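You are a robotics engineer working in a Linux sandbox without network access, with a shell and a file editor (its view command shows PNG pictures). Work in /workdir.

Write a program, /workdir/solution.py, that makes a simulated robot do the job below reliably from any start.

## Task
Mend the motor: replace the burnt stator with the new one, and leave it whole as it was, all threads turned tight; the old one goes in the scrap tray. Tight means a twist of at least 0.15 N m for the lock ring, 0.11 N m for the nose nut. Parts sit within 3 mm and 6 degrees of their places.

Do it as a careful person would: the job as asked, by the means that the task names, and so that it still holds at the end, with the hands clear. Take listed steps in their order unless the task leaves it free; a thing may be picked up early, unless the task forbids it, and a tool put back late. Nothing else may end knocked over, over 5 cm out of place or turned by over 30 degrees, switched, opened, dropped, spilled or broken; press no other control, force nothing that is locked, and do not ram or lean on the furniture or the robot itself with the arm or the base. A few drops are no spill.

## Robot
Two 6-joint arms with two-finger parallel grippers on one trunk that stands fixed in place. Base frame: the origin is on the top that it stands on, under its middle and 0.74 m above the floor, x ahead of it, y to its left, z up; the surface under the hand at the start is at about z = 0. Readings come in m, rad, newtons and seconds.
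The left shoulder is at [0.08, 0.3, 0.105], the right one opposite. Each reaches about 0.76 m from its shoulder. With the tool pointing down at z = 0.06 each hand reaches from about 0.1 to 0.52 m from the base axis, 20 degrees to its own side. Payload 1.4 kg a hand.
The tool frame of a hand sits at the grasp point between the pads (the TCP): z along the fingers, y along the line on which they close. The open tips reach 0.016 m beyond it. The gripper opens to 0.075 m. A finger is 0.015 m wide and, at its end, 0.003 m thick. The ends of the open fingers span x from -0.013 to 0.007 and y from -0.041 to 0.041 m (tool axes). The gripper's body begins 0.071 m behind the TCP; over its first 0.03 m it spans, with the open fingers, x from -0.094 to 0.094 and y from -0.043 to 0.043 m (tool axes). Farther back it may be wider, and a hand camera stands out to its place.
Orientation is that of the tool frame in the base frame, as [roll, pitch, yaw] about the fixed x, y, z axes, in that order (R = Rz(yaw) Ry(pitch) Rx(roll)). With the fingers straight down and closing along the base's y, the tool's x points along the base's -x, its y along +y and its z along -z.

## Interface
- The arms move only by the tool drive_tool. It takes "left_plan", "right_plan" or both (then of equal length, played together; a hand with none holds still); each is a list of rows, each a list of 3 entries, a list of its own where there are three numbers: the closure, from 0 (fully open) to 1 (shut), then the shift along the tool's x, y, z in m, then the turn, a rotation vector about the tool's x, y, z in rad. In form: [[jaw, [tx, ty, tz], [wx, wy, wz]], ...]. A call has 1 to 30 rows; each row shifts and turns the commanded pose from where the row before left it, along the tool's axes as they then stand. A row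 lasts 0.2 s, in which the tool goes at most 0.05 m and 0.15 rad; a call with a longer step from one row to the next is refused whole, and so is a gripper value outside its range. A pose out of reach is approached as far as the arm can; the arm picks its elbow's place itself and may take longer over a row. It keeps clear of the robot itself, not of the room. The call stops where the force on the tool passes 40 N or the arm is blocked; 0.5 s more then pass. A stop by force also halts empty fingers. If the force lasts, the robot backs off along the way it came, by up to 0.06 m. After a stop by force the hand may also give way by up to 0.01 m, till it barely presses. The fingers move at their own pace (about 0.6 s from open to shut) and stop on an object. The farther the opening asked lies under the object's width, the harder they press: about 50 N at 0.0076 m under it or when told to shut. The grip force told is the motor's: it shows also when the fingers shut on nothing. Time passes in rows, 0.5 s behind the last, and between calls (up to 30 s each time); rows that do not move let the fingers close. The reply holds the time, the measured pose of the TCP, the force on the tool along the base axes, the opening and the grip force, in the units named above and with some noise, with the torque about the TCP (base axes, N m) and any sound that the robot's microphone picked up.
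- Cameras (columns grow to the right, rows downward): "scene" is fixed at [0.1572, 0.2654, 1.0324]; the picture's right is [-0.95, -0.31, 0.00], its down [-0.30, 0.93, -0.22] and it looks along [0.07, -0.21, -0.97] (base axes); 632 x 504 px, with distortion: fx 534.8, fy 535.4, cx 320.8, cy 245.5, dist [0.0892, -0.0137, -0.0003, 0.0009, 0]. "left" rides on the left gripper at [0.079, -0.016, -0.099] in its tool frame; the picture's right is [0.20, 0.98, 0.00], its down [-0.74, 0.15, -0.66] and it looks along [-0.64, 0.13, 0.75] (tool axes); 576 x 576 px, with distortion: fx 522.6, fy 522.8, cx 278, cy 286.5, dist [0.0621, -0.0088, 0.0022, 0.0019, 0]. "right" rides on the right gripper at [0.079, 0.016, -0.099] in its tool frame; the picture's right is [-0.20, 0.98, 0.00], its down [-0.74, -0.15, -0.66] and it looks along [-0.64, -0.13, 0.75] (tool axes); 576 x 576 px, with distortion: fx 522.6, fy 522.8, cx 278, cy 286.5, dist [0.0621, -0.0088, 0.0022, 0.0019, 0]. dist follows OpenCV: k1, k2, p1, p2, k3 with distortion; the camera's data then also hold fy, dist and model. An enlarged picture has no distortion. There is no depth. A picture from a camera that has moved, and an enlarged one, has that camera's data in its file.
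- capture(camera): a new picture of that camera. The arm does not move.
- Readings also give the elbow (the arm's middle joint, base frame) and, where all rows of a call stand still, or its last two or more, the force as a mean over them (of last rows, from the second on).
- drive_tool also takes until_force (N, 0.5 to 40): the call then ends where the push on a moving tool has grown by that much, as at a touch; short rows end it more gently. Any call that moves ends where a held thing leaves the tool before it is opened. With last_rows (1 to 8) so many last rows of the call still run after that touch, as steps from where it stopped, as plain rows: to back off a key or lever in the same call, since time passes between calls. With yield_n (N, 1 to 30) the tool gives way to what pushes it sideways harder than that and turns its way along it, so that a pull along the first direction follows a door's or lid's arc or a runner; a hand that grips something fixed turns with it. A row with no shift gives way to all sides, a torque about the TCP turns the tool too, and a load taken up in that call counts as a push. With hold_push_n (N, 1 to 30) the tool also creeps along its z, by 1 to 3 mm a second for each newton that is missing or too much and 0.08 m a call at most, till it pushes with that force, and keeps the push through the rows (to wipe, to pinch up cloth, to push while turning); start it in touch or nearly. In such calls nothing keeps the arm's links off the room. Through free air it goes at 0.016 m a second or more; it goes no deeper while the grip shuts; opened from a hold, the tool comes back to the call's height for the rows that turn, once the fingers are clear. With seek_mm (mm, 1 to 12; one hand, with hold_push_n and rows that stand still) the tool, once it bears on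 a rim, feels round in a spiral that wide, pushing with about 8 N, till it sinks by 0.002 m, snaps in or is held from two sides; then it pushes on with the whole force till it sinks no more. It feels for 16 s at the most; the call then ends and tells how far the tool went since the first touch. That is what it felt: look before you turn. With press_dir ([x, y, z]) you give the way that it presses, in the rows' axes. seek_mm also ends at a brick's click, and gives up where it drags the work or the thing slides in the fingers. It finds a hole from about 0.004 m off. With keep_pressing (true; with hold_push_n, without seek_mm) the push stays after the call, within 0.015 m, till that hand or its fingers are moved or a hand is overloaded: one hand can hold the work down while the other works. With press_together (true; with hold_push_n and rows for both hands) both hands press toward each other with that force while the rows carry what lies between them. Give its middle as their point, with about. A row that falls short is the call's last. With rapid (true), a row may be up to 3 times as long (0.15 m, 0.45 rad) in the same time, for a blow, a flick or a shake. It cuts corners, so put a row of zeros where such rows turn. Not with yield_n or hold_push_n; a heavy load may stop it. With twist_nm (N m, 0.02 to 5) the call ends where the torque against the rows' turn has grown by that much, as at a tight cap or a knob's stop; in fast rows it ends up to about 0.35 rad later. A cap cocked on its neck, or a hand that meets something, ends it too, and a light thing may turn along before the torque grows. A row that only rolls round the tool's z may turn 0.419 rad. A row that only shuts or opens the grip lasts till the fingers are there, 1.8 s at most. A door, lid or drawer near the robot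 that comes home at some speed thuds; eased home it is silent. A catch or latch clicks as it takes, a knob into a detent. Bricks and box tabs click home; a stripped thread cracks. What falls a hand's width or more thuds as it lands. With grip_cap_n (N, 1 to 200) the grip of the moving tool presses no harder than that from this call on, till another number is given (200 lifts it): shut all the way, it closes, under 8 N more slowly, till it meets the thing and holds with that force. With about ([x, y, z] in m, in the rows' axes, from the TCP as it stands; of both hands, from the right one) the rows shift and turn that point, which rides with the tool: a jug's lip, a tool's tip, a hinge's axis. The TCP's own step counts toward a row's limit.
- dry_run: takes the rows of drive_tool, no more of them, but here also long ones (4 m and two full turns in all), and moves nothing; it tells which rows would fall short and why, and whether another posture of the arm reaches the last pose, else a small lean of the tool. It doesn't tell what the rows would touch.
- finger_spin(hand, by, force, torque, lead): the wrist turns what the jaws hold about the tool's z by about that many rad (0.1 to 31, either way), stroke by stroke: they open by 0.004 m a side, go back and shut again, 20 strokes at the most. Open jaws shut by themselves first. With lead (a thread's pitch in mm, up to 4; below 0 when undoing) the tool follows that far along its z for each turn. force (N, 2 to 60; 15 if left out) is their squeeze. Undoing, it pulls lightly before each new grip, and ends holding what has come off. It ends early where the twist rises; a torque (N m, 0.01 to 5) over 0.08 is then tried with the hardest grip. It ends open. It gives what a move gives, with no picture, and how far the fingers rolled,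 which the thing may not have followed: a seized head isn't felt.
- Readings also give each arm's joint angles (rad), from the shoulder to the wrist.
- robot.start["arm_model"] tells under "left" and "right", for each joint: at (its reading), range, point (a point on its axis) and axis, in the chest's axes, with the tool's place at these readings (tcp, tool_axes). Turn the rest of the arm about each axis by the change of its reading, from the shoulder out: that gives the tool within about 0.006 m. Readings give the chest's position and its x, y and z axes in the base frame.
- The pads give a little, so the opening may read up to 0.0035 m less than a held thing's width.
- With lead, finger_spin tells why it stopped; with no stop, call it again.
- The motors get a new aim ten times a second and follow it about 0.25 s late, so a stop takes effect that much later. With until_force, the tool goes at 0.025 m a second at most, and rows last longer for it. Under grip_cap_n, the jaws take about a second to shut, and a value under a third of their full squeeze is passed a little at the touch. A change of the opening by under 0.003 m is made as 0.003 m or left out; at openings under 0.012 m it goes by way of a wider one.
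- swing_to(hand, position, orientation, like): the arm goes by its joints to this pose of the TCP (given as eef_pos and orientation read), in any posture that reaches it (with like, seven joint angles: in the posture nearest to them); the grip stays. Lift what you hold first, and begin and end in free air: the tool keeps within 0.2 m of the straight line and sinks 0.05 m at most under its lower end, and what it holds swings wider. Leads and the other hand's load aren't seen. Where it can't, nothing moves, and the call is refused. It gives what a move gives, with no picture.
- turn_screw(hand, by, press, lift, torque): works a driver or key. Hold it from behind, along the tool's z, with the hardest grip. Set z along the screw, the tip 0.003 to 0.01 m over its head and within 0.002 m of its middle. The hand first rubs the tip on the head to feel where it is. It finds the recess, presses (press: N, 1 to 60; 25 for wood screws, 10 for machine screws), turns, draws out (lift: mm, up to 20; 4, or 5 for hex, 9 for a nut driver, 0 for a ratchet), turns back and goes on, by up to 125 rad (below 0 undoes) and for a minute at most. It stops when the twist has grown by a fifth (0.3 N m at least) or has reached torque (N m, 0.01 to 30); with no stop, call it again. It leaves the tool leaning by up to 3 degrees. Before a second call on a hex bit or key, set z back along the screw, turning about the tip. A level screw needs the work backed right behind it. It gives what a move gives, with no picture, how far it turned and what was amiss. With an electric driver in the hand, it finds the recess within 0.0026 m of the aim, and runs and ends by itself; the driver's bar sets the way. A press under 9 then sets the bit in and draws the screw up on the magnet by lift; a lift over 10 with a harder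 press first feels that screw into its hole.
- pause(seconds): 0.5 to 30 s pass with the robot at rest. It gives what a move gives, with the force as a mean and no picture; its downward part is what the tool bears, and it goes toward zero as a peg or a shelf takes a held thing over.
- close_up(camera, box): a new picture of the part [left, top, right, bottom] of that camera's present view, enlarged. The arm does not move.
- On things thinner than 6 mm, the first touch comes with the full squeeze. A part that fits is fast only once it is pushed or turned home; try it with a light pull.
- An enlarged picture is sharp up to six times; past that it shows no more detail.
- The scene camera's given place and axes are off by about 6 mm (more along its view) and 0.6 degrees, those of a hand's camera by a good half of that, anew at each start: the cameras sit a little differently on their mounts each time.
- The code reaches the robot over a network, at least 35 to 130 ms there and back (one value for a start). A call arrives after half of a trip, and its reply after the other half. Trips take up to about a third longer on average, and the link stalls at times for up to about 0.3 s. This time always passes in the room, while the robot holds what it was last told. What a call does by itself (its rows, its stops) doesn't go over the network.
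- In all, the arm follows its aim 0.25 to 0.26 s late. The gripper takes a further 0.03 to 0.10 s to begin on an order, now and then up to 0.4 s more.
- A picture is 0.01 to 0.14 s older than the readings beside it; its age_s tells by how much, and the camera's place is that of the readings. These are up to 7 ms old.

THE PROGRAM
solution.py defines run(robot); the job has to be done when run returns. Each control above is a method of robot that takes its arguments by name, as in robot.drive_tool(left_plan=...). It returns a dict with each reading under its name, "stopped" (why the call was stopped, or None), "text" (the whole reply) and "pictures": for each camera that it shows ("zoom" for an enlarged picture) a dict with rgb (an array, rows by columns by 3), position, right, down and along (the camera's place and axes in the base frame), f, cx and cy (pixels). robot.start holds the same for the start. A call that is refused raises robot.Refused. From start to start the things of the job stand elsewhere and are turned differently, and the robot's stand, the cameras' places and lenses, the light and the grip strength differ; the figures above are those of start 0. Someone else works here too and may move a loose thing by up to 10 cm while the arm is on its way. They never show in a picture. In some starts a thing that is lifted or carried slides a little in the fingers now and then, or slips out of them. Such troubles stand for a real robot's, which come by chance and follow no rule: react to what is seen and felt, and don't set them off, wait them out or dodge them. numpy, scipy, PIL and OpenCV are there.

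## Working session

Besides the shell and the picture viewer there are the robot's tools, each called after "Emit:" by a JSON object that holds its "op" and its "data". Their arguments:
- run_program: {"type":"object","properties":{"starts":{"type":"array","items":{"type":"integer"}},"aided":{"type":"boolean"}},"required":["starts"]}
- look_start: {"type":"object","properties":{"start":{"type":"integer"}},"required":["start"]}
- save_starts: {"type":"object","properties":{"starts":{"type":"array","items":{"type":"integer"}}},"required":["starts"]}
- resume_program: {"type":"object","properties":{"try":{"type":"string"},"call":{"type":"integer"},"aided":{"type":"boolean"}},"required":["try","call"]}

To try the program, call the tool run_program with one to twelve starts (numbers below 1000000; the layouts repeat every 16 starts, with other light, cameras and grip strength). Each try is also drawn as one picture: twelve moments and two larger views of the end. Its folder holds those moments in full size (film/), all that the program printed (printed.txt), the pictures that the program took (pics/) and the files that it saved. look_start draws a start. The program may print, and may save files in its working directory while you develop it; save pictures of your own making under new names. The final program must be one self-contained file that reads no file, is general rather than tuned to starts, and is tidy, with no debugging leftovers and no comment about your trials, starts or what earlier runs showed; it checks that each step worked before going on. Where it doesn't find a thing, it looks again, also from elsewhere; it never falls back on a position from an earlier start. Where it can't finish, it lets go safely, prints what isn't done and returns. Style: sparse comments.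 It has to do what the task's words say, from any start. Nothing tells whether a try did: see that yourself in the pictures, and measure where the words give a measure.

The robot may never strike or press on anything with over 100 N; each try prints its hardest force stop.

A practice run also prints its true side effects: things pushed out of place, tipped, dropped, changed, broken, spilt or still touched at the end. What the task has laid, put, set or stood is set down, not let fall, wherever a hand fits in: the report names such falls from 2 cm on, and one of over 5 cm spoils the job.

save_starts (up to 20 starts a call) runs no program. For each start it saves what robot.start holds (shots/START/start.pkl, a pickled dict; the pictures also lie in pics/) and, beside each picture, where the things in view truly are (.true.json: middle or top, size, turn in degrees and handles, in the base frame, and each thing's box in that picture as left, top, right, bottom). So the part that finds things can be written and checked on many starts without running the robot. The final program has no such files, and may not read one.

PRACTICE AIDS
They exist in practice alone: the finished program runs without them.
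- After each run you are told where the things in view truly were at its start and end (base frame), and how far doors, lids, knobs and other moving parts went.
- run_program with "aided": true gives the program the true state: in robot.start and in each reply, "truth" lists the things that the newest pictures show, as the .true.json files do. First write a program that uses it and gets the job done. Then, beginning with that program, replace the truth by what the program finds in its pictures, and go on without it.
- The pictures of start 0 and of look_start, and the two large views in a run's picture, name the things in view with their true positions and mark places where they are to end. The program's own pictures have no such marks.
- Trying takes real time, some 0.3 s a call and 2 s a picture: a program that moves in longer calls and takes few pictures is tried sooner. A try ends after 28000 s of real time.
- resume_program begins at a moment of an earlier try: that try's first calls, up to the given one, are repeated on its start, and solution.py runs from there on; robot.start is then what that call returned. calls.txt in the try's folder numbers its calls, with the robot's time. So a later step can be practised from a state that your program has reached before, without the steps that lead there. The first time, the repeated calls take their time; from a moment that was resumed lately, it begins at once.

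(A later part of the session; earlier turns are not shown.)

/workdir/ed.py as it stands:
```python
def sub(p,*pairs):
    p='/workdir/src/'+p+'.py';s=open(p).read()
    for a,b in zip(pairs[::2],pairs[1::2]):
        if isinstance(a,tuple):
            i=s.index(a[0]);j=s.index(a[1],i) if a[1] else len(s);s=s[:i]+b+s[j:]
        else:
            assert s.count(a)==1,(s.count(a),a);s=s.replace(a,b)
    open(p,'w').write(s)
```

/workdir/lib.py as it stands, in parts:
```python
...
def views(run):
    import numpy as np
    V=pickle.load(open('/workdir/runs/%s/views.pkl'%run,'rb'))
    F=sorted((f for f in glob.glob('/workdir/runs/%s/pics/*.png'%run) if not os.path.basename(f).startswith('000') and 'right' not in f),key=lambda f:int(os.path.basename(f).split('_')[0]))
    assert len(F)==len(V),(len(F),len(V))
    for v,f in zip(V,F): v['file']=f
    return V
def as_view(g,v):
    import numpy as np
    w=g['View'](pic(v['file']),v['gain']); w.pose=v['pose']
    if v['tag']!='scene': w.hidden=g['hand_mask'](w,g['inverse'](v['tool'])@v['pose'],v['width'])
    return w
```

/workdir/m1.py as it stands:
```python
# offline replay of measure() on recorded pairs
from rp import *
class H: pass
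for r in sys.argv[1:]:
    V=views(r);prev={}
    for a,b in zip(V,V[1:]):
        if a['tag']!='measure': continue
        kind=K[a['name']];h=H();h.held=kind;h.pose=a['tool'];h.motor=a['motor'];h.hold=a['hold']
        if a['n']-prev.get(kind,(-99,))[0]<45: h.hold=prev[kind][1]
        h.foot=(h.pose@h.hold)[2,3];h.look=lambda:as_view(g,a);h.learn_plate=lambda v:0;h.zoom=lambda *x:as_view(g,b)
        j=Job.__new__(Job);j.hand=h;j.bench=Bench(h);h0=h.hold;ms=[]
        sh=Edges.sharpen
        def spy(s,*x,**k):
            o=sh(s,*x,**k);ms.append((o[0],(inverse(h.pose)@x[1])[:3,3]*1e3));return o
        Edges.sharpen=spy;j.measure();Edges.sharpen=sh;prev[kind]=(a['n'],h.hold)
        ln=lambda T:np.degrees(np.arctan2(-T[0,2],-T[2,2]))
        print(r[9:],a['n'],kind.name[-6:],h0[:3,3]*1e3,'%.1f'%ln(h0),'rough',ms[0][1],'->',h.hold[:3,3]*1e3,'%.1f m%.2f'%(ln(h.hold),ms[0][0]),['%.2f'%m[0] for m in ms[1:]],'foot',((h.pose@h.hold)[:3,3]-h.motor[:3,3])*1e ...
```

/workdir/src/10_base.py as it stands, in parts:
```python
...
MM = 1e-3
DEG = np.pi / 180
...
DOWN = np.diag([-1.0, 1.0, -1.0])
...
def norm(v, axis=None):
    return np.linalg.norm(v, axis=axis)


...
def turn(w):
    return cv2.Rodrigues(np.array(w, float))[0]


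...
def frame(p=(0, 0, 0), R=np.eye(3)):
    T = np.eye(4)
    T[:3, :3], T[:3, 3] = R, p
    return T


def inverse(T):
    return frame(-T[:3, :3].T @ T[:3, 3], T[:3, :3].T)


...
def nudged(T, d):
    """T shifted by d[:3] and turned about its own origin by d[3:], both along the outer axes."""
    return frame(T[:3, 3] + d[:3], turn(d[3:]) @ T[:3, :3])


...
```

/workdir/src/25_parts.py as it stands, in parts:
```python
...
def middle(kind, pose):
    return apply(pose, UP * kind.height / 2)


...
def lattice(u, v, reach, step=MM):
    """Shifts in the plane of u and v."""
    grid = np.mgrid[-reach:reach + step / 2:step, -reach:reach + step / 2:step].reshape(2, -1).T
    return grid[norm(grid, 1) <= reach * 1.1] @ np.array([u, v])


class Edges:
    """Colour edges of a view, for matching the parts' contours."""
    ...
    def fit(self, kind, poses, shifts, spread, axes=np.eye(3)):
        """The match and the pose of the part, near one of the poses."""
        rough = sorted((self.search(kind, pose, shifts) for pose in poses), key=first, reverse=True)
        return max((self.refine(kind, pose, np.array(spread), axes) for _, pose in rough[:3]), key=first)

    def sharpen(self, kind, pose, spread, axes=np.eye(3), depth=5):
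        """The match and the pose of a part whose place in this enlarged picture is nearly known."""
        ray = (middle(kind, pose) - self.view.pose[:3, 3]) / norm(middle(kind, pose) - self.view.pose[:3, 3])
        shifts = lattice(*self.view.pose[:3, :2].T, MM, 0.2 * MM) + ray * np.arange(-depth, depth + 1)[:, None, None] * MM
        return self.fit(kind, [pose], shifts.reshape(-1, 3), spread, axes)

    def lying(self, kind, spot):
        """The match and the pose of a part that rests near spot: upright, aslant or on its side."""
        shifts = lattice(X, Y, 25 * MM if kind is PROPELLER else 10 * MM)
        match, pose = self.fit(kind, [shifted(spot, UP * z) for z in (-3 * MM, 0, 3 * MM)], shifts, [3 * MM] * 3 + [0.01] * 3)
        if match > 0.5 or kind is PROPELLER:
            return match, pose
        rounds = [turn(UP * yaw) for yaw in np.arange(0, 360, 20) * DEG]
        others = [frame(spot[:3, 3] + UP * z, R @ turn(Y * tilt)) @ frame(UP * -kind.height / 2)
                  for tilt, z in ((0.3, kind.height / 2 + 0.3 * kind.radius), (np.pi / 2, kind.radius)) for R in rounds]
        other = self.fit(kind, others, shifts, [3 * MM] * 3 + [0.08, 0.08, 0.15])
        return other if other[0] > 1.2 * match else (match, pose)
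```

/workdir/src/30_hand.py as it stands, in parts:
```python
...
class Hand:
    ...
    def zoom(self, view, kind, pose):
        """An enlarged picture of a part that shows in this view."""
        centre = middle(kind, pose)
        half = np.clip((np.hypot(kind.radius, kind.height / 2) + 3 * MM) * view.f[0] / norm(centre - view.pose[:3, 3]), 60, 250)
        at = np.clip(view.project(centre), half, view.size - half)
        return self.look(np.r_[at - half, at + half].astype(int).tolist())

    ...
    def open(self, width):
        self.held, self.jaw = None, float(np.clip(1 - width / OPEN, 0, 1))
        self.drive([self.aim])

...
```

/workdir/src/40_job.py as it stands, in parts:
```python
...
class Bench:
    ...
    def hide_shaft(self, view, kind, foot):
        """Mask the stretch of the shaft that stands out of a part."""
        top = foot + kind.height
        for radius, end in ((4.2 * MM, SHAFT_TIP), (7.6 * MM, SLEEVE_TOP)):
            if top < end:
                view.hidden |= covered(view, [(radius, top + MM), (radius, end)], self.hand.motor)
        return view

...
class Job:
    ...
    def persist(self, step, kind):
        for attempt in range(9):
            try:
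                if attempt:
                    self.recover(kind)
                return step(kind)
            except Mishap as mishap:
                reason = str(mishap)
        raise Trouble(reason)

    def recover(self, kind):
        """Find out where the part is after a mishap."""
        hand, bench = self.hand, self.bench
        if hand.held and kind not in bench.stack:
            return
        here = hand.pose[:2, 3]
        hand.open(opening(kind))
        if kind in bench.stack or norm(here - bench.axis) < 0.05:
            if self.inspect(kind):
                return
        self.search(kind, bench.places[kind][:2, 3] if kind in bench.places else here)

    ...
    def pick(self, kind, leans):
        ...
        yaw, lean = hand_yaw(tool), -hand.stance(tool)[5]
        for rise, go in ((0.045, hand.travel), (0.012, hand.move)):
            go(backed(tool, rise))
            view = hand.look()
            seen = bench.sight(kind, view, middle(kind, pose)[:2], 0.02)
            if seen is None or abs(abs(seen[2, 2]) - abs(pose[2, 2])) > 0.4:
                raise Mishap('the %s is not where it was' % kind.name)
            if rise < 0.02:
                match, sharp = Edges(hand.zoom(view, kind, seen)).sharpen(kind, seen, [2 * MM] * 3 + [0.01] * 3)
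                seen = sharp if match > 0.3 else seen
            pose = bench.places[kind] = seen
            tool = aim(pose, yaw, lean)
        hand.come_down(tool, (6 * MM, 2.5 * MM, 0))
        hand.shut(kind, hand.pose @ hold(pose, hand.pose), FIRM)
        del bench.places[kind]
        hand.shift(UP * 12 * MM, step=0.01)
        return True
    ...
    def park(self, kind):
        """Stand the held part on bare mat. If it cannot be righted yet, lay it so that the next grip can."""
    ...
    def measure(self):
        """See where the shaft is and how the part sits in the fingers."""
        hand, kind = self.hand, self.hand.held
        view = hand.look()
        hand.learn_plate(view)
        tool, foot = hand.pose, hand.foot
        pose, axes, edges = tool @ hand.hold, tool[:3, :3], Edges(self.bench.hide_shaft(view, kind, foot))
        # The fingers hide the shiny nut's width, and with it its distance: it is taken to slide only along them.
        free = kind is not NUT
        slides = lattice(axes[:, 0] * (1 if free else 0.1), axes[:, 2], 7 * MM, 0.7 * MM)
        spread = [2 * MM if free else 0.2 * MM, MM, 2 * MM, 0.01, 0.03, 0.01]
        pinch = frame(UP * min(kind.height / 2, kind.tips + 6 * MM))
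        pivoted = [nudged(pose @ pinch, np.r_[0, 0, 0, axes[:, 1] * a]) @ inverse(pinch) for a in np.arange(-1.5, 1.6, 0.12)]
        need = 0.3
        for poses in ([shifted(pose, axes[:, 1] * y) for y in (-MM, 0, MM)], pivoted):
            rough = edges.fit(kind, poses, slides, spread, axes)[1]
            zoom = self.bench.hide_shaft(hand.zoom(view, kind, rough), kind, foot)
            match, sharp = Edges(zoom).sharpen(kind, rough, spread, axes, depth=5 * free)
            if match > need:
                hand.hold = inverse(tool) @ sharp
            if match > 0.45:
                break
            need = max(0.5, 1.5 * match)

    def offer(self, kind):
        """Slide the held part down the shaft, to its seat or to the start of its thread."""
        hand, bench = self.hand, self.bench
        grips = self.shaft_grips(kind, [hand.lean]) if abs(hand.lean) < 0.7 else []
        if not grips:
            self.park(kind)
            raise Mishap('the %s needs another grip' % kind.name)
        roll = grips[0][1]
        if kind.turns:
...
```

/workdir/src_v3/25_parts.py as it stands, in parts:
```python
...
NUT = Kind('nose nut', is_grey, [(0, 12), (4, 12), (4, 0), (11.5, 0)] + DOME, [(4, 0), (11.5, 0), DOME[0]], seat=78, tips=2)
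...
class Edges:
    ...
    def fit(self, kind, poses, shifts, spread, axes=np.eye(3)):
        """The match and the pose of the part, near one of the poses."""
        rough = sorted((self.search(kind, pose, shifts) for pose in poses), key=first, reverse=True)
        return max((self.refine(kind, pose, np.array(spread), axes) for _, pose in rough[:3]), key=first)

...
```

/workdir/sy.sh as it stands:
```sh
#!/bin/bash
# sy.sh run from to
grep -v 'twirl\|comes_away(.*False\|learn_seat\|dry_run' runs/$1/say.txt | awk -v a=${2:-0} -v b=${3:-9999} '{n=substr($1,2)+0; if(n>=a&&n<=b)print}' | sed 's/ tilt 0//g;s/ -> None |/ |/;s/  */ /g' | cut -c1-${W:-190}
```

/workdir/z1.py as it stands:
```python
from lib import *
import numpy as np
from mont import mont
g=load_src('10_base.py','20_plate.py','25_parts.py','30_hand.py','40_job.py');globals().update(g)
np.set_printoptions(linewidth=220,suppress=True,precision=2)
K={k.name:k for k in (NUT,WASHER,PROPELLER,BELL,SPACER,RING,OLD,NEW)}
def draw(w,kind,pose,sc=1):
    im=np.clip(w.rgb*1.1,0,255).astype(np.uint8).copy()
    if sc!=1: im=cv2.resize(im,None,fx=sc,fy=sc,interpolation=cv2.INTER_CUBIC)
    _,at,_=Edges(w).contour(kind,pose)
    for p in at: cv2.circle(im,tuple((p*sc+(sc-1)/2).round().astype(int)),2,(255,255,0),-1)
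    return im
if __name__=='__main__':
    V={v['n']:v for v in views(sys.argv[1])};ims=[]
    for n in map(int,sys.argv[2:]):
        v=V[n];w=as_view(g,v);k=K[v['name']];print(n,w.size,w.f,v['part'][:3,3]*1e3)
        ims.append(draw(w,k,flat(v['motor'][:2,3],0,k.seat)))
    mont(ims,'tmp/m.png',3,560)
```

View /workdir/tmp/m.png

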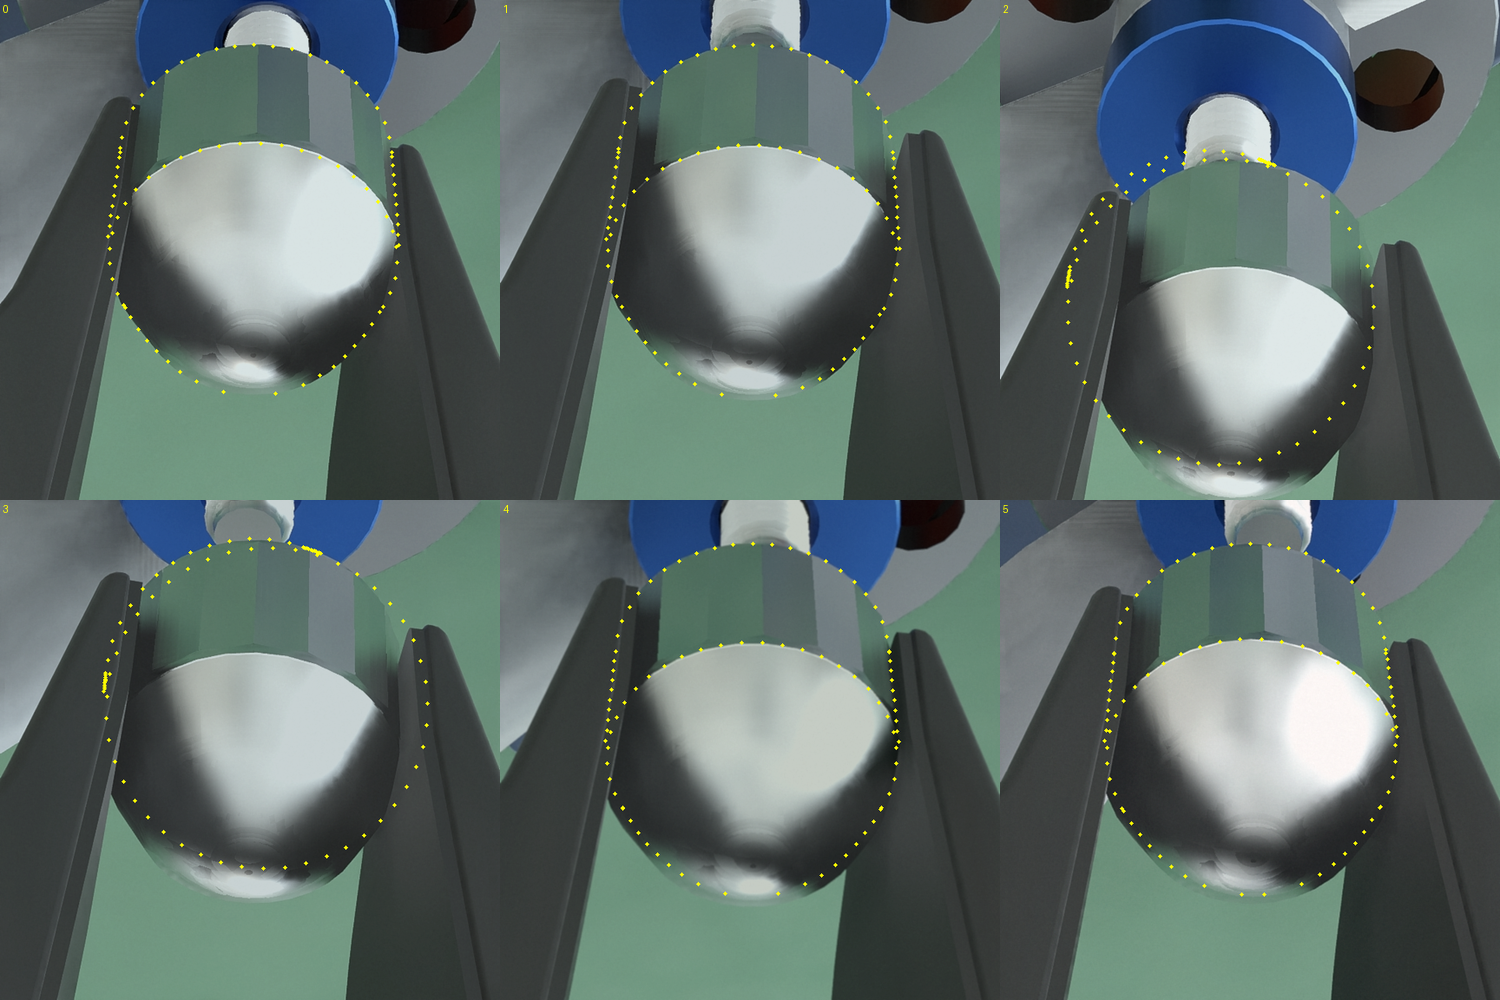

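```bash
cd /workdir && python3 - <<'E'
from ed import sub
sub('40_job', ('        pose, axes, edges = tool @ hand.hold','    def offer'), '''        pose, axes, edges = tool @ hand.hold, tool[:3, :3], Edges(self.bench.hide_shaft(view, kind, foot))
        # The fingers hide the shiny nut's width, and with it its distance: it is taken to slide only along them.
        free = kind is not NUT
        slides = lattice(axes[:, 0] * (1 if free else 0.1), axes[:, 2], 7 * MM, 0.7 * MM)
        spread = [2 * MM if free else 0.2 * MM, MM, 2 * MM, 0.01, 0.03, 0.01]

        def varied(pose, shifts, tilts):
            return [nudged(pose, np.r_[axes[:, 1] * y, axes[:, 1] * tilt]) for y in shifts for tilt in tilts]

        pose = edges.fit(kind, varied(pose, (0, -MM, MM), (0, -0.12, 0.12) if free else (0,)), slides, spread, axes)[1]
        edges = Edges(self.bench.hide_shaft(hand.zoom(view, kind, pose), kind, foot))
        poses = varied(pose, (0,), (0,) if free else np.arange(-4, 5) * 0.02)
        match, pose = edges.sharpen(kind, poses, spread, axes, depth=5 * free)
        if match > 0.35:
            hand.hold = inverse(tool) @ pose

''', 'sharpen(kind, seen, [2 * MM]','sharpen(kind, [seen], [2 * MM]',
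'''                if attempt:
                    self.recover(kind)
''','''                if self.hand.held and kind not in self.bench.stack:
                    if step == self.put_on and attempt % 2 == 0:
                        self.park(kind)
                elif attempt:
                    self.recover(kind)
''','''        if hand.held and kind not in bench.stack:
            return
        here =''','''        here =''')
sub('25_parts', ('    def sharpen','    def lying'), '''    def sharpen(self, kind, poses, spread, axes=np.eye(3), depth=5):
        """The match and the pose of a part whose place in this enlarged picture is nearly known."""
        ray = middle(kind, poses[0]) - self.view.pose[:3, 3]
        depths = ray / norm(ray) * np.arange(-depth, depth + 1)[:, None, None] * MM
        shifts = lattice(*self.view.pose[:3, :2].T, MM, 0.2 * MM) + depths
        return self.fit(kind, poses, shifts.reshape(-1, 3), spread, axes)

''')
s=open('m1.py').read()
s=s.replace("(inverse(h.pose)@x[1])","(inverse(h.pose)@x[1][0])").replace("a['n']-prev.get(kind,(-99,))[0]<45","a['n']-prev.get(kind,(-99,))[0]<22")
open('m1.py','w').write(s)
E
python3 m1.py 021_start30 021_start1 021_start0 | cut -c1-150
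```

```text
30 121 se nut [ 1.2  0.  17.3] -0.0 rough [ 1.8  0.8 17.1] -> [ 1.4  0.9 17.4] -0.9 m0.68 [] foot [ 0.5 -0.  96.3]
30 139 washer [ 1.5  0.  14.7] 0.1 rough [ 2.6  0.2 15. ] -> [ 2.5  0.4 15. ] -0.9 m0.91 [] foot [-1.4  0.7 93.2]
30 157 peller [ 1.3  0.  17.3] 0.3 rough [ 1.1  0.4 17.4] -> [ 0.6  0.5 17.8] 0.4 m0.83 [] foot [-0.6  0.3 94. ]
30 176 r bell [ 0.4  0.  24. ] -0.1 rough [ 0.5  0.1 23.8] -> [ 0.4  0.1 23.8] -0.3 m0.88 [] foot [ 1.7 -0.3 94.9]
30 199 spacer [ 0.1  0.  17.5] 0.1 rough [ 2.6 -0.8 14.7] -> [ 1.  -0.9 15.5] 0.9 m0.81 [] foot [-2.   0.9 98.6]
30 260 k ring [ 0.8  0.  18.3] -0.1 rough [ 1.5  0.3 19. ] -> [ 1.4  0.3 18.7] 0.1 m0.88 [] foot [-0.5  0.3 96.4]
30 277 stator [-1.2  0.  16.5] -0.2 rough [ 0.   0.2 15.4] -> [-0.3  0.4 15.6] -0.3 m0.57 [] foot [-2.   0.8 95.8]
30 481 stator [-3.4  0.  24. ] -13.0 rough [-0.3  1.  19.6] -> [-0.4  1.2 19.3] -12.7 m0.61 [] foot [ -0.3  -1.2 104.6]
30 485 stator [-0.4  1.2 19.3] -12.7 rough [ 0.5  0.5 19.1] -> [-0.   0.8 19.9] -7.5 m0.43 [] foot [-1.  -1.  62.7]
30 501 stator [-0.   0.8 19.9] -7.5 rough [-0.3  0.4 18.8] -> [ 0.1  0.4 18.2] -14.4 m0.64 [] foot [ 1.3  4.1 89.6]
30 505 stator [ 0.1  0.4 18.2] -14.4 rough [ 0.1  0.6 19. ] -> [ 0.8  0.8 17.9] -13.8 m0.65 [] foot [ 1.2  2.6 49.1]
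30 520 stator [ 0.8  0.8 17.9] -13.8 rough [-0.4  0.5 18.5] -> [ 0.1  0.4 17.8] -15.1 m0.66 [] foot [ 1.2  1.5 85. ]
30 524 stator [ 0.1  0.4 17.8] -15.1 rough [-1.   0.3 20.1] -> [ 0.4  0.3 17.4] -14.6 m0.60 [] foot [ 0.6  2.8 50.3]
30 540 stator [ 0.4  0.3 17.4] -14.6 rough [-0.4  0.3 18.5] -> [-0.4  0.3 18.2] -16.7 m0.64 [] foot [ 0.8  1.6 88.7]
30 544 stator [-0.4  0.3 18.2] -16.7 rough [-1.   0.4 18.9] -> [-0.1  0.4 17.6] -16.2 m0.57 [] foot [ 0.9  3.  51.4]
30 559 stator [-0.1  0.4 17.6] -16.2 rough [-1.1  0.9 17.7] -> [-0.7  0.6 17.9] -19.3 m0.67 [] foot [ 0.2  1.5 87.9]
30 562 stator [-0.7  0.6 17.9] -19.3 rough [-0.9  0.2 17.8] -> [-0.9  0.3 17.5] -19.3 m0.63 [] foot [ 1.5  1.2 91. ]
30 566 stator [-0.9  0.3 17.5] -19.3 rough [-0.3  0.5 18.3] -> [-0.3  0.7 17.8] -18.1 m0.55 [] foot [ 1.1  0.3 59.5]
30 579 stator [-0.3  0.7 17.8] -18.1 rough [-1.4  0.1 16.5] -> [-1.9  0.3 16.7] -28.4 m0.72 [] foot [ 1.2  1.7 89.2]
30 583 stator [-1.9  0.3 16.7] -28.4 rough [-1.5  0.3 16.7] -> [-1.9  0.5 16.9] -28.5 m0.70 [] foot [ 1.8  0.1 49.2]
30 618 stator [ 1.4  0.  21. ] 0.1 rough [ 2.3 -0.4 16.7] -> [ 2.5 -0.4 16.2] -1.1 m0.59 [] foot [ -0.7   1.9 104.8]
30 622 stator [ 2.5 -0.4 16.2] -1.1 rough [ 2.5 -0.2 16.5] -> [ 2.7 -0.1 16.3] -1.0 m0.53 [] foot [-2.1  0.6 64.2]
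30 630 stator [ 2.7 -0.1 16.3] -1.0 rough [ 2.5  0.  19. ] -> [ 2.7 -0.  18.1] 3.1 m0.57 [] foot [-1.1  0.4 23.6]
30 649 k ring [ 1.4  0.  17.3] 1.0 rough [ 1.3  0.9 18.1] -> [ 1.2  1.1 18.1] 0.4 m0.85 [] foot [-2.6 -1.7 99.9]
30 653 k ring [ 1.2  1.1 18.1] 0.4 rough [ 0.8  0.9 18.9] -> [ 1.4  1.  17.9] 0.4 m0.81 [] foot [ 0.6  1.  54.7]
30 661 k ring [ 1.4  1.  17.9] 0.4 rough [ 0.6  0.7 19.5] -> [ 1.5  0.6 18.1] 2.1 m0.88 [] foot [ 0.2 -0.4 38.9]
30 729 spacer [ 0.6  0.  15.8] -0.1 rough [ 2.3 -0.3 15.4] -> [ 3.9 -0.5 13. ] 2.4 m0.61 [] foot [ -2.4  -0.3 102.3]
30 738 spacer [ 3.9 -0.5 13. ] 2.4 rough [ 9.  -0.3 18.8] -> [ 3.9 -0.5 13. ] 2.4 m0.34 [] foot [-1.7  0.9 49. ]
30 757 r bell [ 0.6  0.  24.6] -0.4 rough [ 0.8 -0.  24.1] -> [ 0.8 -0.  24.1] -0.1 m0.90 [] foot [ 2.  -0.4 99.3]
30 761 r bell [ 0.8 -0.  24.1] -0.1 rough [ 0.5 -0.1 24. ] -> [ 0.6  0.  23.9] -0.1 m0.92 [] foot [ 0.7 -0.8 67.9]
30 770 r bell [ 0.6  0.  23.9] -0.1 rough [ 0.4 -0.2 24.1] -> [ 0.4 -0.1 24. ] -0.2 m0.83 [] foot [-0.3  0.4 23. ]
30 790 peller [ 1.5  0.  18.2] -0.4 rough [ 2.4  0.2 17. ] -> [ 2.4  0.4 17. ] -0.4 m0.85 [] foot [ -2.2   0.9 103.1]
30 799 peller [ 2.4  0.4 17. ] -0.4 rough [ 2.2  0.3 17. ] -> [ 2.4  0.4 16.6] -0.5 m0.73 [] foot [-0.  -0.6 59.4]
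30 817 washer [ 0.1  0.  17.4] -0.3 rough [ 0.4 -0.3 16.5] -> [ 0.4 -0.2 16.4] 0.9 m0.92 [] foot [  0.1   0.4 101.3]
30 824 washer [ 0.4 -0.2 16.4] 0.9 rough [-0.3 -0.5 17.5] -> [ 0.4 -0.6 16.4] 0.9 m0.79 [] foot [-0.4  0.5 69.6]
30 842 se nut [ 0.2  0.  17.7] 0.7 rough [-0.6  0.2 17.2] -> [-0.9  0.3 17.3] -1.3 m0.38 [] foot [ -0.3   0.9 100.6]
30 848 se nut [-0.9  0.3 17.3] -1.3 rough [-1.6  0.9 19.7] -> [-1.3  0.9 19.8] 2.9 m0.39 [] foot [-0.  -0.9 86.8]
30 851 se nut [-1.3  0.9 19.8] 2.9 rough [-2.1  1.2 19.6] -> [-1.3  0.9 19.8] 2.9 m0.22 [] foot [ 2.5 -0.5 96. ]
30 858 se nut [-1.3  0.9 19.8] 2.9 rough [-2.1  0.7 20. ] -> [-2.3  0.7 20.1] 2.9 m0.44 [] foot [-0.7  2.6 90.3]
30 861 se nut [-2.3  0.7 20.1] 2.9 rough [-2.3  0.6 21.3] -> [-2.6  0.2 21.2] 3.4 m0.55 [] foot [ -1.4   0.8 101. ]
30 867 se nut [-2.6  0.2 21.2] 3.4 rough [-2.7  0.9 22.7] -> [-2.4  0.9 22.7] 7.6 m0.57 [] foot [ 0.2  0.9 84.2]
1 121 se nut [ 0.1  0.  18.8] -0.2 rough [-0.6 -1.6 15.5] -> [-0.5 -1.9 15.7] -1.9 m0.40 [] foot [  2.5  -0.5 100.5]
1 138 washer [-0.4  0.  15.5] -0.2 rough [-0.9 -0.2 16.7] -> [ 0.1  0.  15.5] -0.1 m0.86 [] foot [-0.8  0.3 92.8]
0 118 se nut [ 0.1  0.  18.3] -0.0 rough [-0.6 -0.2 19.7] -> [-0.6 -0.3 19.4] -1.3 m0.51 [] foot [  1.8   2.7 101.3]
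0 136 washer [ 0.6  0.  17.1] 0.0 rough [ 1.   0.4 18.1] -> [ 1.2  0.4 17.5] -0.3 m0.93 [] foot [-0.9  1.3 94. ]
0 154 peller [ 0.4  0.  16.5] 0.0 rough [ 2.5 -0.5 16.4] -> [ 1.8 -0.4 17.4] -0.1 m0.82 [] foot [-1.9  0.4 95.2]
0 174 r bell [ 0.3  0.  25.1] -0.2 rough [ 1.8  0.5 25.4] -> [ 1.6  0.6 25.4] -0.2 m0.84 [] foot [ 0.3  1.2 93.9]
```

```bash
cd /workdir && W=230 ./sy.sh 021_start30 830 868; python3 - <<'E'
from ed import sub
sub('25_parts', ('    def sharpen','    def lying'), '''    def sharpen(self, kind, pose, spread, axes=np.eye(3), depth=5, tilts=(0,)):
        """The match and the pose of a part whose place in this enlarged picture is nearly known."""
        ray = middle(kind, pose) - self.view.pose[:3, 3]
        poses = [nudged(pose, np.r_[ray / norm(ray) * d * MM, axes[:, 1] * tilt]) for d in range(-depth, depth + 1) for tilt in tilts]
        return self.fit(kind, poses, lattice(*self.view.pose[:3, :2].T, 1.2 * MM, 0.15 * MM), spread, axes)

''','rough[:3]','rough[:4]')
sub('40_job', ('''
        def varied''','        if match > 0.35'), '''        poses = [nudged(pose, np.r_[axes[:, 1] * y, axes[:, 1] * tilt * free]) for y in (0, -MM, MM) for tilt in (0, -0.1, 0.1)]
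        pose = edges.fit(kind, poses, slides, spread, axes)[1]
        edges = Edges(self.bench.hide_shaft(hand.zoom(view, kind, pose), kind, foot))
        match, pose = edges.sharpen(kind, pose, spread, axes, 5 * free, np.arange(-4, 5) * 0.025)
''', 'sharpen(kind, [seen], [2 * MM]','sharpen(kind, seen, [2 * MM]')
s=open('m1.py').read()
s=s.replace("(inverse(h.pose)@x[1][0])","(inverse(h.pose)@x[1])")
open('m1.py','w').write(s)
E
time python3 m1.py 021_start30 021_start1 021_start0 | cut -c1-150 | grep -v 'bell\|peller\|washer'
```

```text
#830 t887 level_on_shaft(washer .) -> 0.06877 {[0.325, 0.17] z0.07 yaw -142.0 n830}
#830 t887 put_on(nut)
#830 t887 fetch(nut)
#830 t887 pick(nut .)
#833 t893 sight(nut . [243.2 217.9] 0.02) -> T[242.3 216.4 0.9] yaw -0 {[0.245, 0.222] z0.0 yaw -72.0 n833}
#835 t894 sight(nut . [242.3 216.5] 0.02) -> T[242. 215.9 1.4] yaw -0 {[0.245, 0.222] z0.0 yaw -72.0 n835}
#836 t894 sharpen(nut T[242. 215.9 1.4] yaw -0 .) -> (0.5618 T[241.9 214.9 3.2] tilt 1 yaw -0) 
#839 t897 shut(nut T[241.9 214.9 3.2] tilt 1 yaw -0 35) | tcp[-80.7 51.6 20.9] r1.97 l-0.00 w21.6 foot[-80.7 51.4 3.2] hold[ 0.2 0. 17.7] 0.7 tw0.05 
#840 t898 offer(nut)
#843 t901 sharpen(nut T[322.4 166.3 96.2] tilt 2 yaw -3 . .) -> (0.6612 T[322.2 166.8 95.4] tilt 2 yaw -3) 
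#843 t901 measure() | tcp[ -0.2 -0.1 117.9] r1.96 l0.01 w21.2 foot[-0.5 3.3 95.4] hold[-3.2 0.8 22.5] 2.8 tw-0.01 
#847 t905 press(0.0855) | tcp[ 0.7 -3.7 106.2] r1.96 l0.05 w21.2 foot[ 0.4 0.7 83.9] hold[-3.2 0.8 22.5] 2.8 tw0.00 
#849 t905 sharpen(nut T[323. 161.4 78.5] yaw -3 . .) -> (0.3833 T[323.1 159.7 81.5] yaw -3) 
#849 t905 measure() | tcp[ 0.6 -3.4 106.6] r1.96 l0.05 w21.2 foot[ 0.4 -3.8 81.5] hold[ 1.8 0.3 25. ] 3.2 tw0.00 
#849 t905 ** Mishap in offer(nut): the nose nut is not on the shaft | tcp[ 0.6 -3.4 106.6] r1.96 l0.05 w21.2 foot[ 0.4 -3.8 81.5] hold[ 1.8 0.3 25. ] 3.2 tw0.00
#849 t905 recover(nut)
#849 t905 put_on(nut)
#849 t905 offer(nut)
#851 t906 plate True [ 1.1 -0.9 -0.5 -0.1 -0.1 0.2] [322.8 163.6 44.7]
#852 t906 sharpen(nut T[324.7 153.1 94.7] tilt 1 yaw -3 . .) -> (0.2604 T[324.6 155.2 90.7] tilt 1 yaw -3) 
#852 t906 measure() | tcp[ 3.3 -3. 115.8] r1.96 l0.05 w21.2 foot[ 2.9 -3.4 90.7] hold[ 1.8 0.3 25. ] 3.2 tw0.03 
#857 t913 press(0.0855) | tcp[ 0.9 -0.2 110. ] r1.96 l0.06 w21.2 foot[ 0.5 -0.5 84.9] hold[ 1.8 0.3 25. ] 3.2 tw0.02 
#858 t913 plate True [-1.1 -0.7 0.2 -0. 0.1 0.1] [322.9 163.6 44.9]
#859 t913 sharpen(nut T[322.6 164.7 91.9] tilt 1 yaw -3 . .) -> (0.5702 T[322.5 165.5 90.5] tilt 2 yaw -3) 
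#859 t913 measure() | tcp[ -0.3 -0.9 110.2] r1.96 l0.06 w21.2 foot[-0.5 1.9 90.5] hold[-1.6 0.4 19.9] 5.2 tw0.02 
#859 t913 ** Mishap in offer(nut): the nose nut is not on the shaft | tcp[ -0.3 -0.9 110.2] r1.96 l0.06 w21.2 foot[-0.5 1.9 90.5] hold[-1.6 0.4 19.9] 5.2 tw0.02
#859 t913 recover(nut)
#859 t913 put_on(nut)
#859 t913 offer(nut)
#862 t915 sharpen(nut T[321.4 164.9 99.1] tilt 1 yaw -3 . .) -> (0.6251 T[321.7 164.8 99.5] tilt 2 yaw -3) 
#862 t915 measure() | tcp[ -1.6 -3.6 121.9] r1.97 l0.09 w21.2 foot[-1.3 1.1 99.5] hold[-2.8 0.2 22.7] 6.6 tw-0.07 
#866 t919 press(0.0855) | tcp[ 0.4 -4.3 106.3] r1.96 l0.12 w21.2 foot[ 0.9 1.1 84.1] hold[-2.8 0.2 22.7] 6.6 tw0.00 
#868 t919 sharpen(nut T[323.3 164.2 83.8] tilt 3 yaw -4 . .) -> (0.6151 T[323.2 164.1 84. ] tilt 4 yaw -4) 
#868 t919 measure() | tcp[ 0.5 -4.1 106.5] r1.96 l0.12 w21.2 foot[ 0.1 0.4 84. ] hold[-1.8 0.9 22.9] 10.5 tw0.00 
#868 t919 screw_on(nut)
30 121 se nut [ 1.2  0.  17.3] -0.0 rough [ 1.8  0.8 17.1] -> [ 1.4  0.9 17.4] -0.9 m0.70 [] foot [ 0.5 -0.  96.3]
30 199 spacer [ 0.1  0.  17.5] 0.1 rough [ 3.  -0.8 14.3] -> [ 0.5 -0.9 16.1] 0.4 m0.77 [] foot [-1.5  0.7 97.9]
30 260 k ring [ 0.8  0.  18.3] -0.1 rough [ 1.5  0.3 19. ] -> [ 1.4  0.3 18.7] 0.1 m0.88 [] foot [-0.5  0.3 96.4]
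30 277 stator [-1.2  0.  16.5] -0.2 rough [ 0.   0.2 15.4] -> [-0.4  0.4 15.7] -0.7 m0.61 [] foot [-1.8  0.8 95.6]
30 481 stator [-3.4  0.  24. ] -13.0 rough [ 0.   1.  19.5] -> [-0.4  1.3 19.4] -12.7 m0.61 [] foot [ -0.3  -1.2 104.6]
30 485 stator [-0.4  1.3 19.4] -12.7 rough [-0.1  0.5 19.6] -> [ 0.4  0.5 17.8] -12.0 m0.60 [] foot [-0.7 -1.  64.7]
30 501 stator [ 0.4  0.5 17.8] -12.0 rough [-0.2  0.4 18.8] -> [ 0.1  0.4 18.2] -14.4 m0.65 [] foot [ 1.3  4.1 89.6]
30 505 stator [ 0.1  0.4 18.2] -14.4 rough [ 0.1  0.6 19. ] -> [ 0.8  0.8 17.9] -13.8 m0.66 [] foot [ 1.2  2.6 49.1]
30 520 stator [ 0.8  0.8 17.9] -13.8 rough [-0.4  0.5 18.5] -> [ 0.1  0.3 17.8] -15.1 m0.67 [] foot [ 1.2  1.5 85. ]
30 524 stator [ 0.1  0.3 17.8] -15.1 rough [-1.5  0.3 19.2] -> [ 0.4  0.3 17.3] -15.1 m0.63 [] foot [ 0.7  2.9 50.5]
30 540 stator [ 0.4  0.3 17.3] -15.1 rough [-0.5  0.3 18.7] -> [-0.3  0.3 18.2] -16.6 m0.65 [] foot [ 0.7  1.5 88.8]
30 544 stator [-0.3  0.3 18.2] -16.6 rough [-1.   0.4 18.9] -> [-0.1  0.4 17.6] -16.2 m0.59 [] foot [ 0.9  3.  51.4]
30 559 stator [-0.1  0.4 17.6] -16.2 rough [-1.1  0.9 17.7] -> [-0.7  0.6 18. ] -19.3 m0.68 [] foot [ 0.2  1.5 87.8]
30 562 stator [-0.7  0.6 18. ] -19.3 rough [-0.9  0.2 17.7] -> [-1.   0.3 17.6] -19.3 m0.65 [] foot [ 1.5  1.3 90.9]
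30 566 stator [-1.   0.3 17.6] -19.3 rough [-0.5  0.5 18.1] -> [-0.7  0.7 18. ] -19.5 m0.61 [] foot [ 1.2  0.6 59.2]
30 579 stator [-0.7  0.7 18. ] -19.5 rough [-1.3  0.1 16.4] -> [-2.   0.3 16.8] -28.6 m0.74 [] foot [ 1.2  1.8 89.1]
30 583 stator [-2.   0.3 16.8] -28.6 rough [-1.6  0.3 16.8] -> [-2.1  0.5 17.1] -28.7 m0.68 [] foot [ 1.8  0.2 49. ]
30 618 stator [ 1.4  0.  21. ] 0.1 rough [ 2.3 -0.4 16.7] -> [ 2.6 -0.4 16.1] -1.1 m0.59 [] foot [ -0.9   1.9 104.9]
30 622 stator [ 2.6 -0.4 16.1] -1.1 rough [ 2.5 -0.2 16.5] -> [ 2.7 -0.1 16.3] -0.8 m0.51 [] foot [-2.1  0.6 64.2]
30 630 stator [ 2.7 -0.1 16.3] -0.8 rough [ 1.4  0.1 19.4] -> [ 2.1  0.2 18.8] 2.7 m0.60 [] foot [-0.5  0.3 22.9]
30 649 k ring [ 1.4  0.  17.3] 1.0 rough [ 1.3  0.9 18.1] -> [ 1.2  1.1 18.1] 0.4 m0.85 [] foot [-2.6 -1.7 99.9]
30 653 k ring [ 1.2  1.1 18.1] 0.4 rough [ 0.8  0.9 18.9] -> [ 1.4  1.  17.9] 0.4 m0.82 [] foot [ 0.6  1.  54.7]
30 661 k ring [ 1.4  1.  17.9] 0.4 rough [ 1.3  0.6 18.6] -> [ 1.5  0.6 18.2] 2.1 m0.89 [] foot [ 0.2 -0.4 38.8]
30 729 spacer [ 0.6  0.  15.8] -0.1 rough [ 2.8 -0.4 14.3] -> [ 1.9 -0.2 15.3] 0.5 m0.79 [] foot [ -0.5  -1.  100. ]
30 738 spacer [ 1.9 -0.2 15.3] 0.5 rough [ 6.6 -0.3 21.1] -> [ 1.9 -0.2 15.3] 0.5 m0.31 [] foot [ 0.2  0.1 46.7]
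30 842 se nut [ 0.2  0.  17.7] 0.7 rough [-0.6  0.2 17.2] -> [-0.9  0.4 17.2] -1.4 m0.40 [] foot [ -0.4   0.9 100.7]
30 848 se nut [-0.9  0.4 17.2] -1.4 rough [-1.4  0.8 19.5] -> [-1.3  0.9 19.9] 3.3 m0.40 [] foot [-0.  -0.9 86.8]
30 851 se nut [-1.3  0.9 19.9] 3.3 rough [-1.9  1.3 19.4] -> [-1.3  0.9 19.9] 3.3 m0.23 [] foot [ 2.5 -0.5 96. ]
30 858 se nut [-1.3  0.9 19.9] 3.3 rough [-2.   0.7 20.1] -> [-2.4  0.7 20.3] 3.0 m0.44 [] foot [-0.7  2.7 90.1]
30 861 se nut [-2.4  0.7 20.3] 3.0 rough [-2.4  0.6 21.4] -> [-2.9  0.2 21.6] 3.4 m0.58 [] foot [ -1.4   1.1 100.6]
30 867 se nut [-2.9  0.2 21.6] 3.4 rough [-2.7  0.9 22.7] -> [-2.3  0.9 22.7] 7.6 m0.56 [] foot [ 0.2  0.9 84.2]
1 121 se nut [ 0.1  0.  18.8] -0.2 rough [-0.6 -1.6 15.5] -> [-0.6 -1.9 15.8] -1.9 m0.40 [] foot [  2.5  -0.5 100.5]
0 118 se nut [ 0.1  0.  18.3] -0.0 rough [-0.3 -0.3 19.1] -> [-0.2 -0.3 18.7] -1.2 m0.64 [] foot [  1.7   2.2 102. ]
real	0m34.378s
user	0m33.419s
sys	0m0.848s
```

```bash
cd /workdir && cat > n2.py <<'E'
from z1 import *
for r,ns in (('021_start30',(122,843,849,852,859,862,868)),('021_start1',(122,)),('021_start0',(119,))):
  V={v['n']:v for v in views(r)}
  for n in ns:
    v=V[n];w=as_view(g,v);tool=v['tool'];ax=tool[:3,:3];E=Edges(w)
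    row=[];ts=[];zs=[]
    for x in range(-7,6):
        hs=[tool@frame([x*MM,0,0.018-x*MM*1.1],turn(Y*t*DEG)@DOWN) for t in np.arange(-12,12.1,1.5)]
        sh=lattice(ax[:,1]*0.3,ax[:,2],6*MM,0.17*MM)
        m,p=E.fit(NUT,hs,sh,[0.05*MM,MM,2*MM,0.01,0.03,0.01],ax);h=inverse(tool)@p;row.append(m);ts.append(np.degrees(np.arctan2(-h[0,2],-h[2,2])));zs.append(h[2,3]*1e3)
    print(r[9:],n,np.array(row),'x',np.argmax(row)-7,'z %.1f'%zs[np.argmax(row)],'\n        ',np.array(ts).round(1))
E
time python3 n2.py
```

```text
30 122 [0.33 0.32 0.32 0.41 0.57 0.6  0.58 0.61 0.61 0.48 0.46 0.35 0.38] x 1 z 18.0 
         [-11.   -9.7  -7.5   2.4   2.3   1.2   1.4  -0.1  -0.8  -0.8  -1.8  -2.2  -2. ]
30 843 [0.58 0.61 0.67 0.58 0.67 0.42 0.41 0.36 0.39 0.22 0.29 0.29 0.26] x -5 z 24.7 
         [ 2.2  1.5  1.1  0.4 -0.2  1.4 -1.3 -1.8  5.5  5.8 -3.  -2.5  1.2]
30 849 [0.62 0.63 0.66 0.66 0.54 0.51 0.4  0.49 0.51 0.49 0.51 0.52 0.42] x -5 z 26.3 
         [  6.4   5.6   5.    4.3   3.6   3.2   1.9 -12.6 -10.4 -10.6 -11.1 -11.5 -11.9]
30 852 [0.25 0.25 0.24 0.21 0.23 0.22 0.2  0.23 0.22 0.25 0.25 0.22 0.26] x 5 z 14.5 
         [  1.   10.2   9.8   8.   10.5   8.9   2.2   6.4   2.2 -10.8 -10.9 -10.2  -9.6]
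30 859 [0.6  0.68 0.67 0.62 0.59 0.45 0.4  0.35 0.34 0.32 0.27 0.28 0.29] x -6 z 26.8 
         [ 6.   5.3  4.5  3.8  3.2  2.6  1.9  1.4  8.5  0.3  4.9 -0.2 -2.7]
30 862 [0.57 0.57 0.58 0.58 0.61 0.46 0.4  0.35 0.33 0.33 0.34 0.3  0.29] x -3 z 21.9 
         [ 6.3  5.7  4.9  4.2  3.5  3.4  2.3  1.8  1.2  0.6 10.7 12.1 -0.7]
30 868 [0.37 0.62 0.6  0.64 0.64 0.57 0.46 0.39 0.38 0.35 0.34 0.38 0.38] x -4 z 25.8 
         [  8.5  10.5   9.6   8.8   7.9   7.3   7.5   5.7   5.1 -11.4   4.   -8.6  -9.4]
1 122 [0.42 0.51 0.57 0.52 0.5  0.58 0.37 0.43 0.36 0.31 0.35 0.29 0.2 ] x -2 z 18.4 
         [ 1.5  1.5  0.9  0.4 -0.4 -1.2 -1.2 -2.1  3.2 -2.9  7.   7.4 -4.7]
0 119 [0.46 0.46 0.51 0.51 0.58 0.65 0.59 0.58 0.45 0.38 0.32 0.36 0.3 ] x -2 z 22.2 
         [ 2.9  1.2  2.   1.1  0.5 -0.3 -0.9 -1.2 -2.   2.3 -2.5  6.2  7.8]
real	0m48.483s
user	0m47.083s
sys	0m1.082s
```

```bash
cd /workdir && python3 - <<'E'
from ed import sub
sub('25_parts', ('    def sharpen','    def lying'), '''    def sharpen(self, kind, pose, spread, axes=np.eye(3), tilts=(0,)):
        """The match and the pose of a part whose place in this enlarged picture is nearly known."""
        ray = middle(kind, pose) - self.view.pose[:3, 3]
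        shifts = lattice(*self.view.pose[:3, :2].T, 1.2 * MM, 0.15 * MM)
        fits = [self.fit(kind, [nudged(pose, np.r_[ray * depth, axes[:, 1] * tilt]) for tilt in tilts], shifts, spread, axes)
                for depth in np.arange(-6, 7) * MM / norm(ray)]
        # The fingers mirror in the nut and make edges inside its outline: of the good fits the nearest is right.
        least = max(map(first, fits)) * (0.88 if kind is NUT and len(tilts) > 1 else 1)
        return next(fit for fit in fits if fit[0] >= least)

''','rough[:4]','rough[:3]')
sub('40_job', ('''        # The fingers hide the shiny''','        if match > 0.35'), '''        free = kind is not NUT
        spread = [2 * MM if free else 0.2 * MM, MM, 2 * MM, 0.01, 0.03, 0.01]
        poses = [nudged(pose, np.r_[axes[:, 1] * y, axes[:, 1] * tilt * free]) for y in (0, -MM, MM) for tilt in (0, -0.1, 0.1)]
        pose = edges.fit(kind, poses, lattice(axes[:, 0] * (1 if free else 0.1), axes[:, 2], 7 * MM, 0.7 * MM), spread, axes)[1]
        edges = Edges(self.bench.hide_shaft(hand.zoom(view, kind, pose), kind, foot))
        match, pose = edges.sharpen(kind, pose, spread, axes, np.arange(-3, 4) * 0.025)
''')
E
time python3 m1.py 021_start30 021_start1 021_start0 | cut -c1-150 | grep  'nut\|spacer\|48.\|6[123]. '
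```

```text
30 121 se nut [ 1.2  0.  17.3] -0.0 rough [ 0.6  0.9 18.8] -> [ 1.4  0.9 17.4] -0.9 m0.68 [] foot [ 0.5 -0.  96.3]
30 199 spacer [ 0.1  0.  17.5] 0.1 rough [ 2.6 -0.8 14.7] -> [-0.2 -0.8 16.8] -0.3 m0.79 [] foot [-0.9  0.5 97.2]
30 481 stator [-3.4  0.  24. ] -13.0 rough [ 0.   1.  19.5] -> [ 0.1  1.2 18.8] -12.5 m0.62 [] foot [ -0.4  -1.5 105.2]
30 485 stator [ 0.1  1.2 18.8] -12.5 rough [-0.3  0.6 20.3] -> [ 0.5  0.4 17.7] -11.9 m0.61 [] foot [-0.7 -1.1 64.9]
30 583 stator [-1.8  0.2 16.6] -28.4 rough [-1.5  0.3 16.8] -> [-2.2  0.6 17.1] -29.0 m0.72 [] foot [ 1.8  0.3 48.8]
30 618 stator [ 1.4  0.  21. ] 0.1 rough [ 2.3 -0.4 16.7] -> [ 2.8 -0.4 15.9] -1.2 m0.62 [] foot [ -1.    2.  105.1]
30 622 stator [ 2.8 -0.4 15.9] -1.2 rough [ 2.5 -0.2 16.5] -> [ 2.8 -0.2 16.1] -1.0 m0.53 [] foot [-2.2  0.6 64.4]
30 630 stator [ 2.8 -0.2 16.1] -1.0 rough [ 2.6 -0.  18.3] -> [ 2.   0.2 18.9] 2.6 m0.60 [] foot [-0.4  0.3 22.9]
30 729 spacer [ 0.6  0.  15.8] -0.1 rough [ 2.6 -0.4 14.8] -> [ 1.7 -0.2 15.6] 0.2 m0.80 [] foot [-0.3 -1.1 99.7]
30 738 spacer [ 1.7 -0.2 15.6] 0.2 rough [ 7.5 -1.1 18.4] -> [ 1.7 -0.2 15.6] 0.2 m0.35 [] foot [ 0.4  0.1 46.4]
30 842 se nut [ 0.2  0.  17.7] 0.7 rough [-0.4  0.7 18.3] -> [-2.9  0.7 20.9] -0.3 m0.59 [] foot [-0.5  3.  97. ]
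30 848 se nut [-2.9  0.7 20.9] -0.3 rough [-3.4  1.  22.6] -> [-4.3  1.2 24.9] 4.5 m0.69 [] foot [ 0.   2.3 81.9]
30 851 se nut [-4.3  1.2 24.9] 4.5 rough [-4.8  1.5 24.2] -> [-4.3  1.2 24.9] 4.5 m0.31 [] foot [ 2.6  2.7 91.1]
30 858 se nut [-4.3  1.2 24.9] 4.5 rough [-4.9  1.2 25. ] -> [-4.8  0.9 24.5] 4.3 m0.70 [] foot [-0.7  5.3 86. ]
30 861 se nut [-4.8  0.9 24.5] 4.3 rough [-4.4  0.9 25.1] -> [-4.4  0.4 24.4] 4.4 m0.66 [] foot [-1.4  2.9 97.9]
30 867 se nut [-4.4  0.4 24.4] 4.4 rough [-4.1  0.8 24.6] -> [-3.7  1.2 25.1] 8.4 m0.71 [] foot [ 0.   2.5 82. ]
1 121 se nut [ 0.1  0.  18.8] -0.2 rough [-0.6 -1.6 15.5] -> [-1.6 -1.6 17.7] -1.3 m0.59 [] foot [ 2.2  0.5 98.6]
0 118 se nut [ 0.1  0.  18.3] -0.0 rough [-0.3 -0.3 19.1] -> [-0.  -0.3 18.4] -1.2 m0.60 [] foot [  1.7   2.  102.3]
real	0m55.013s
user	0m54.114s
sys	0m0.820s
```

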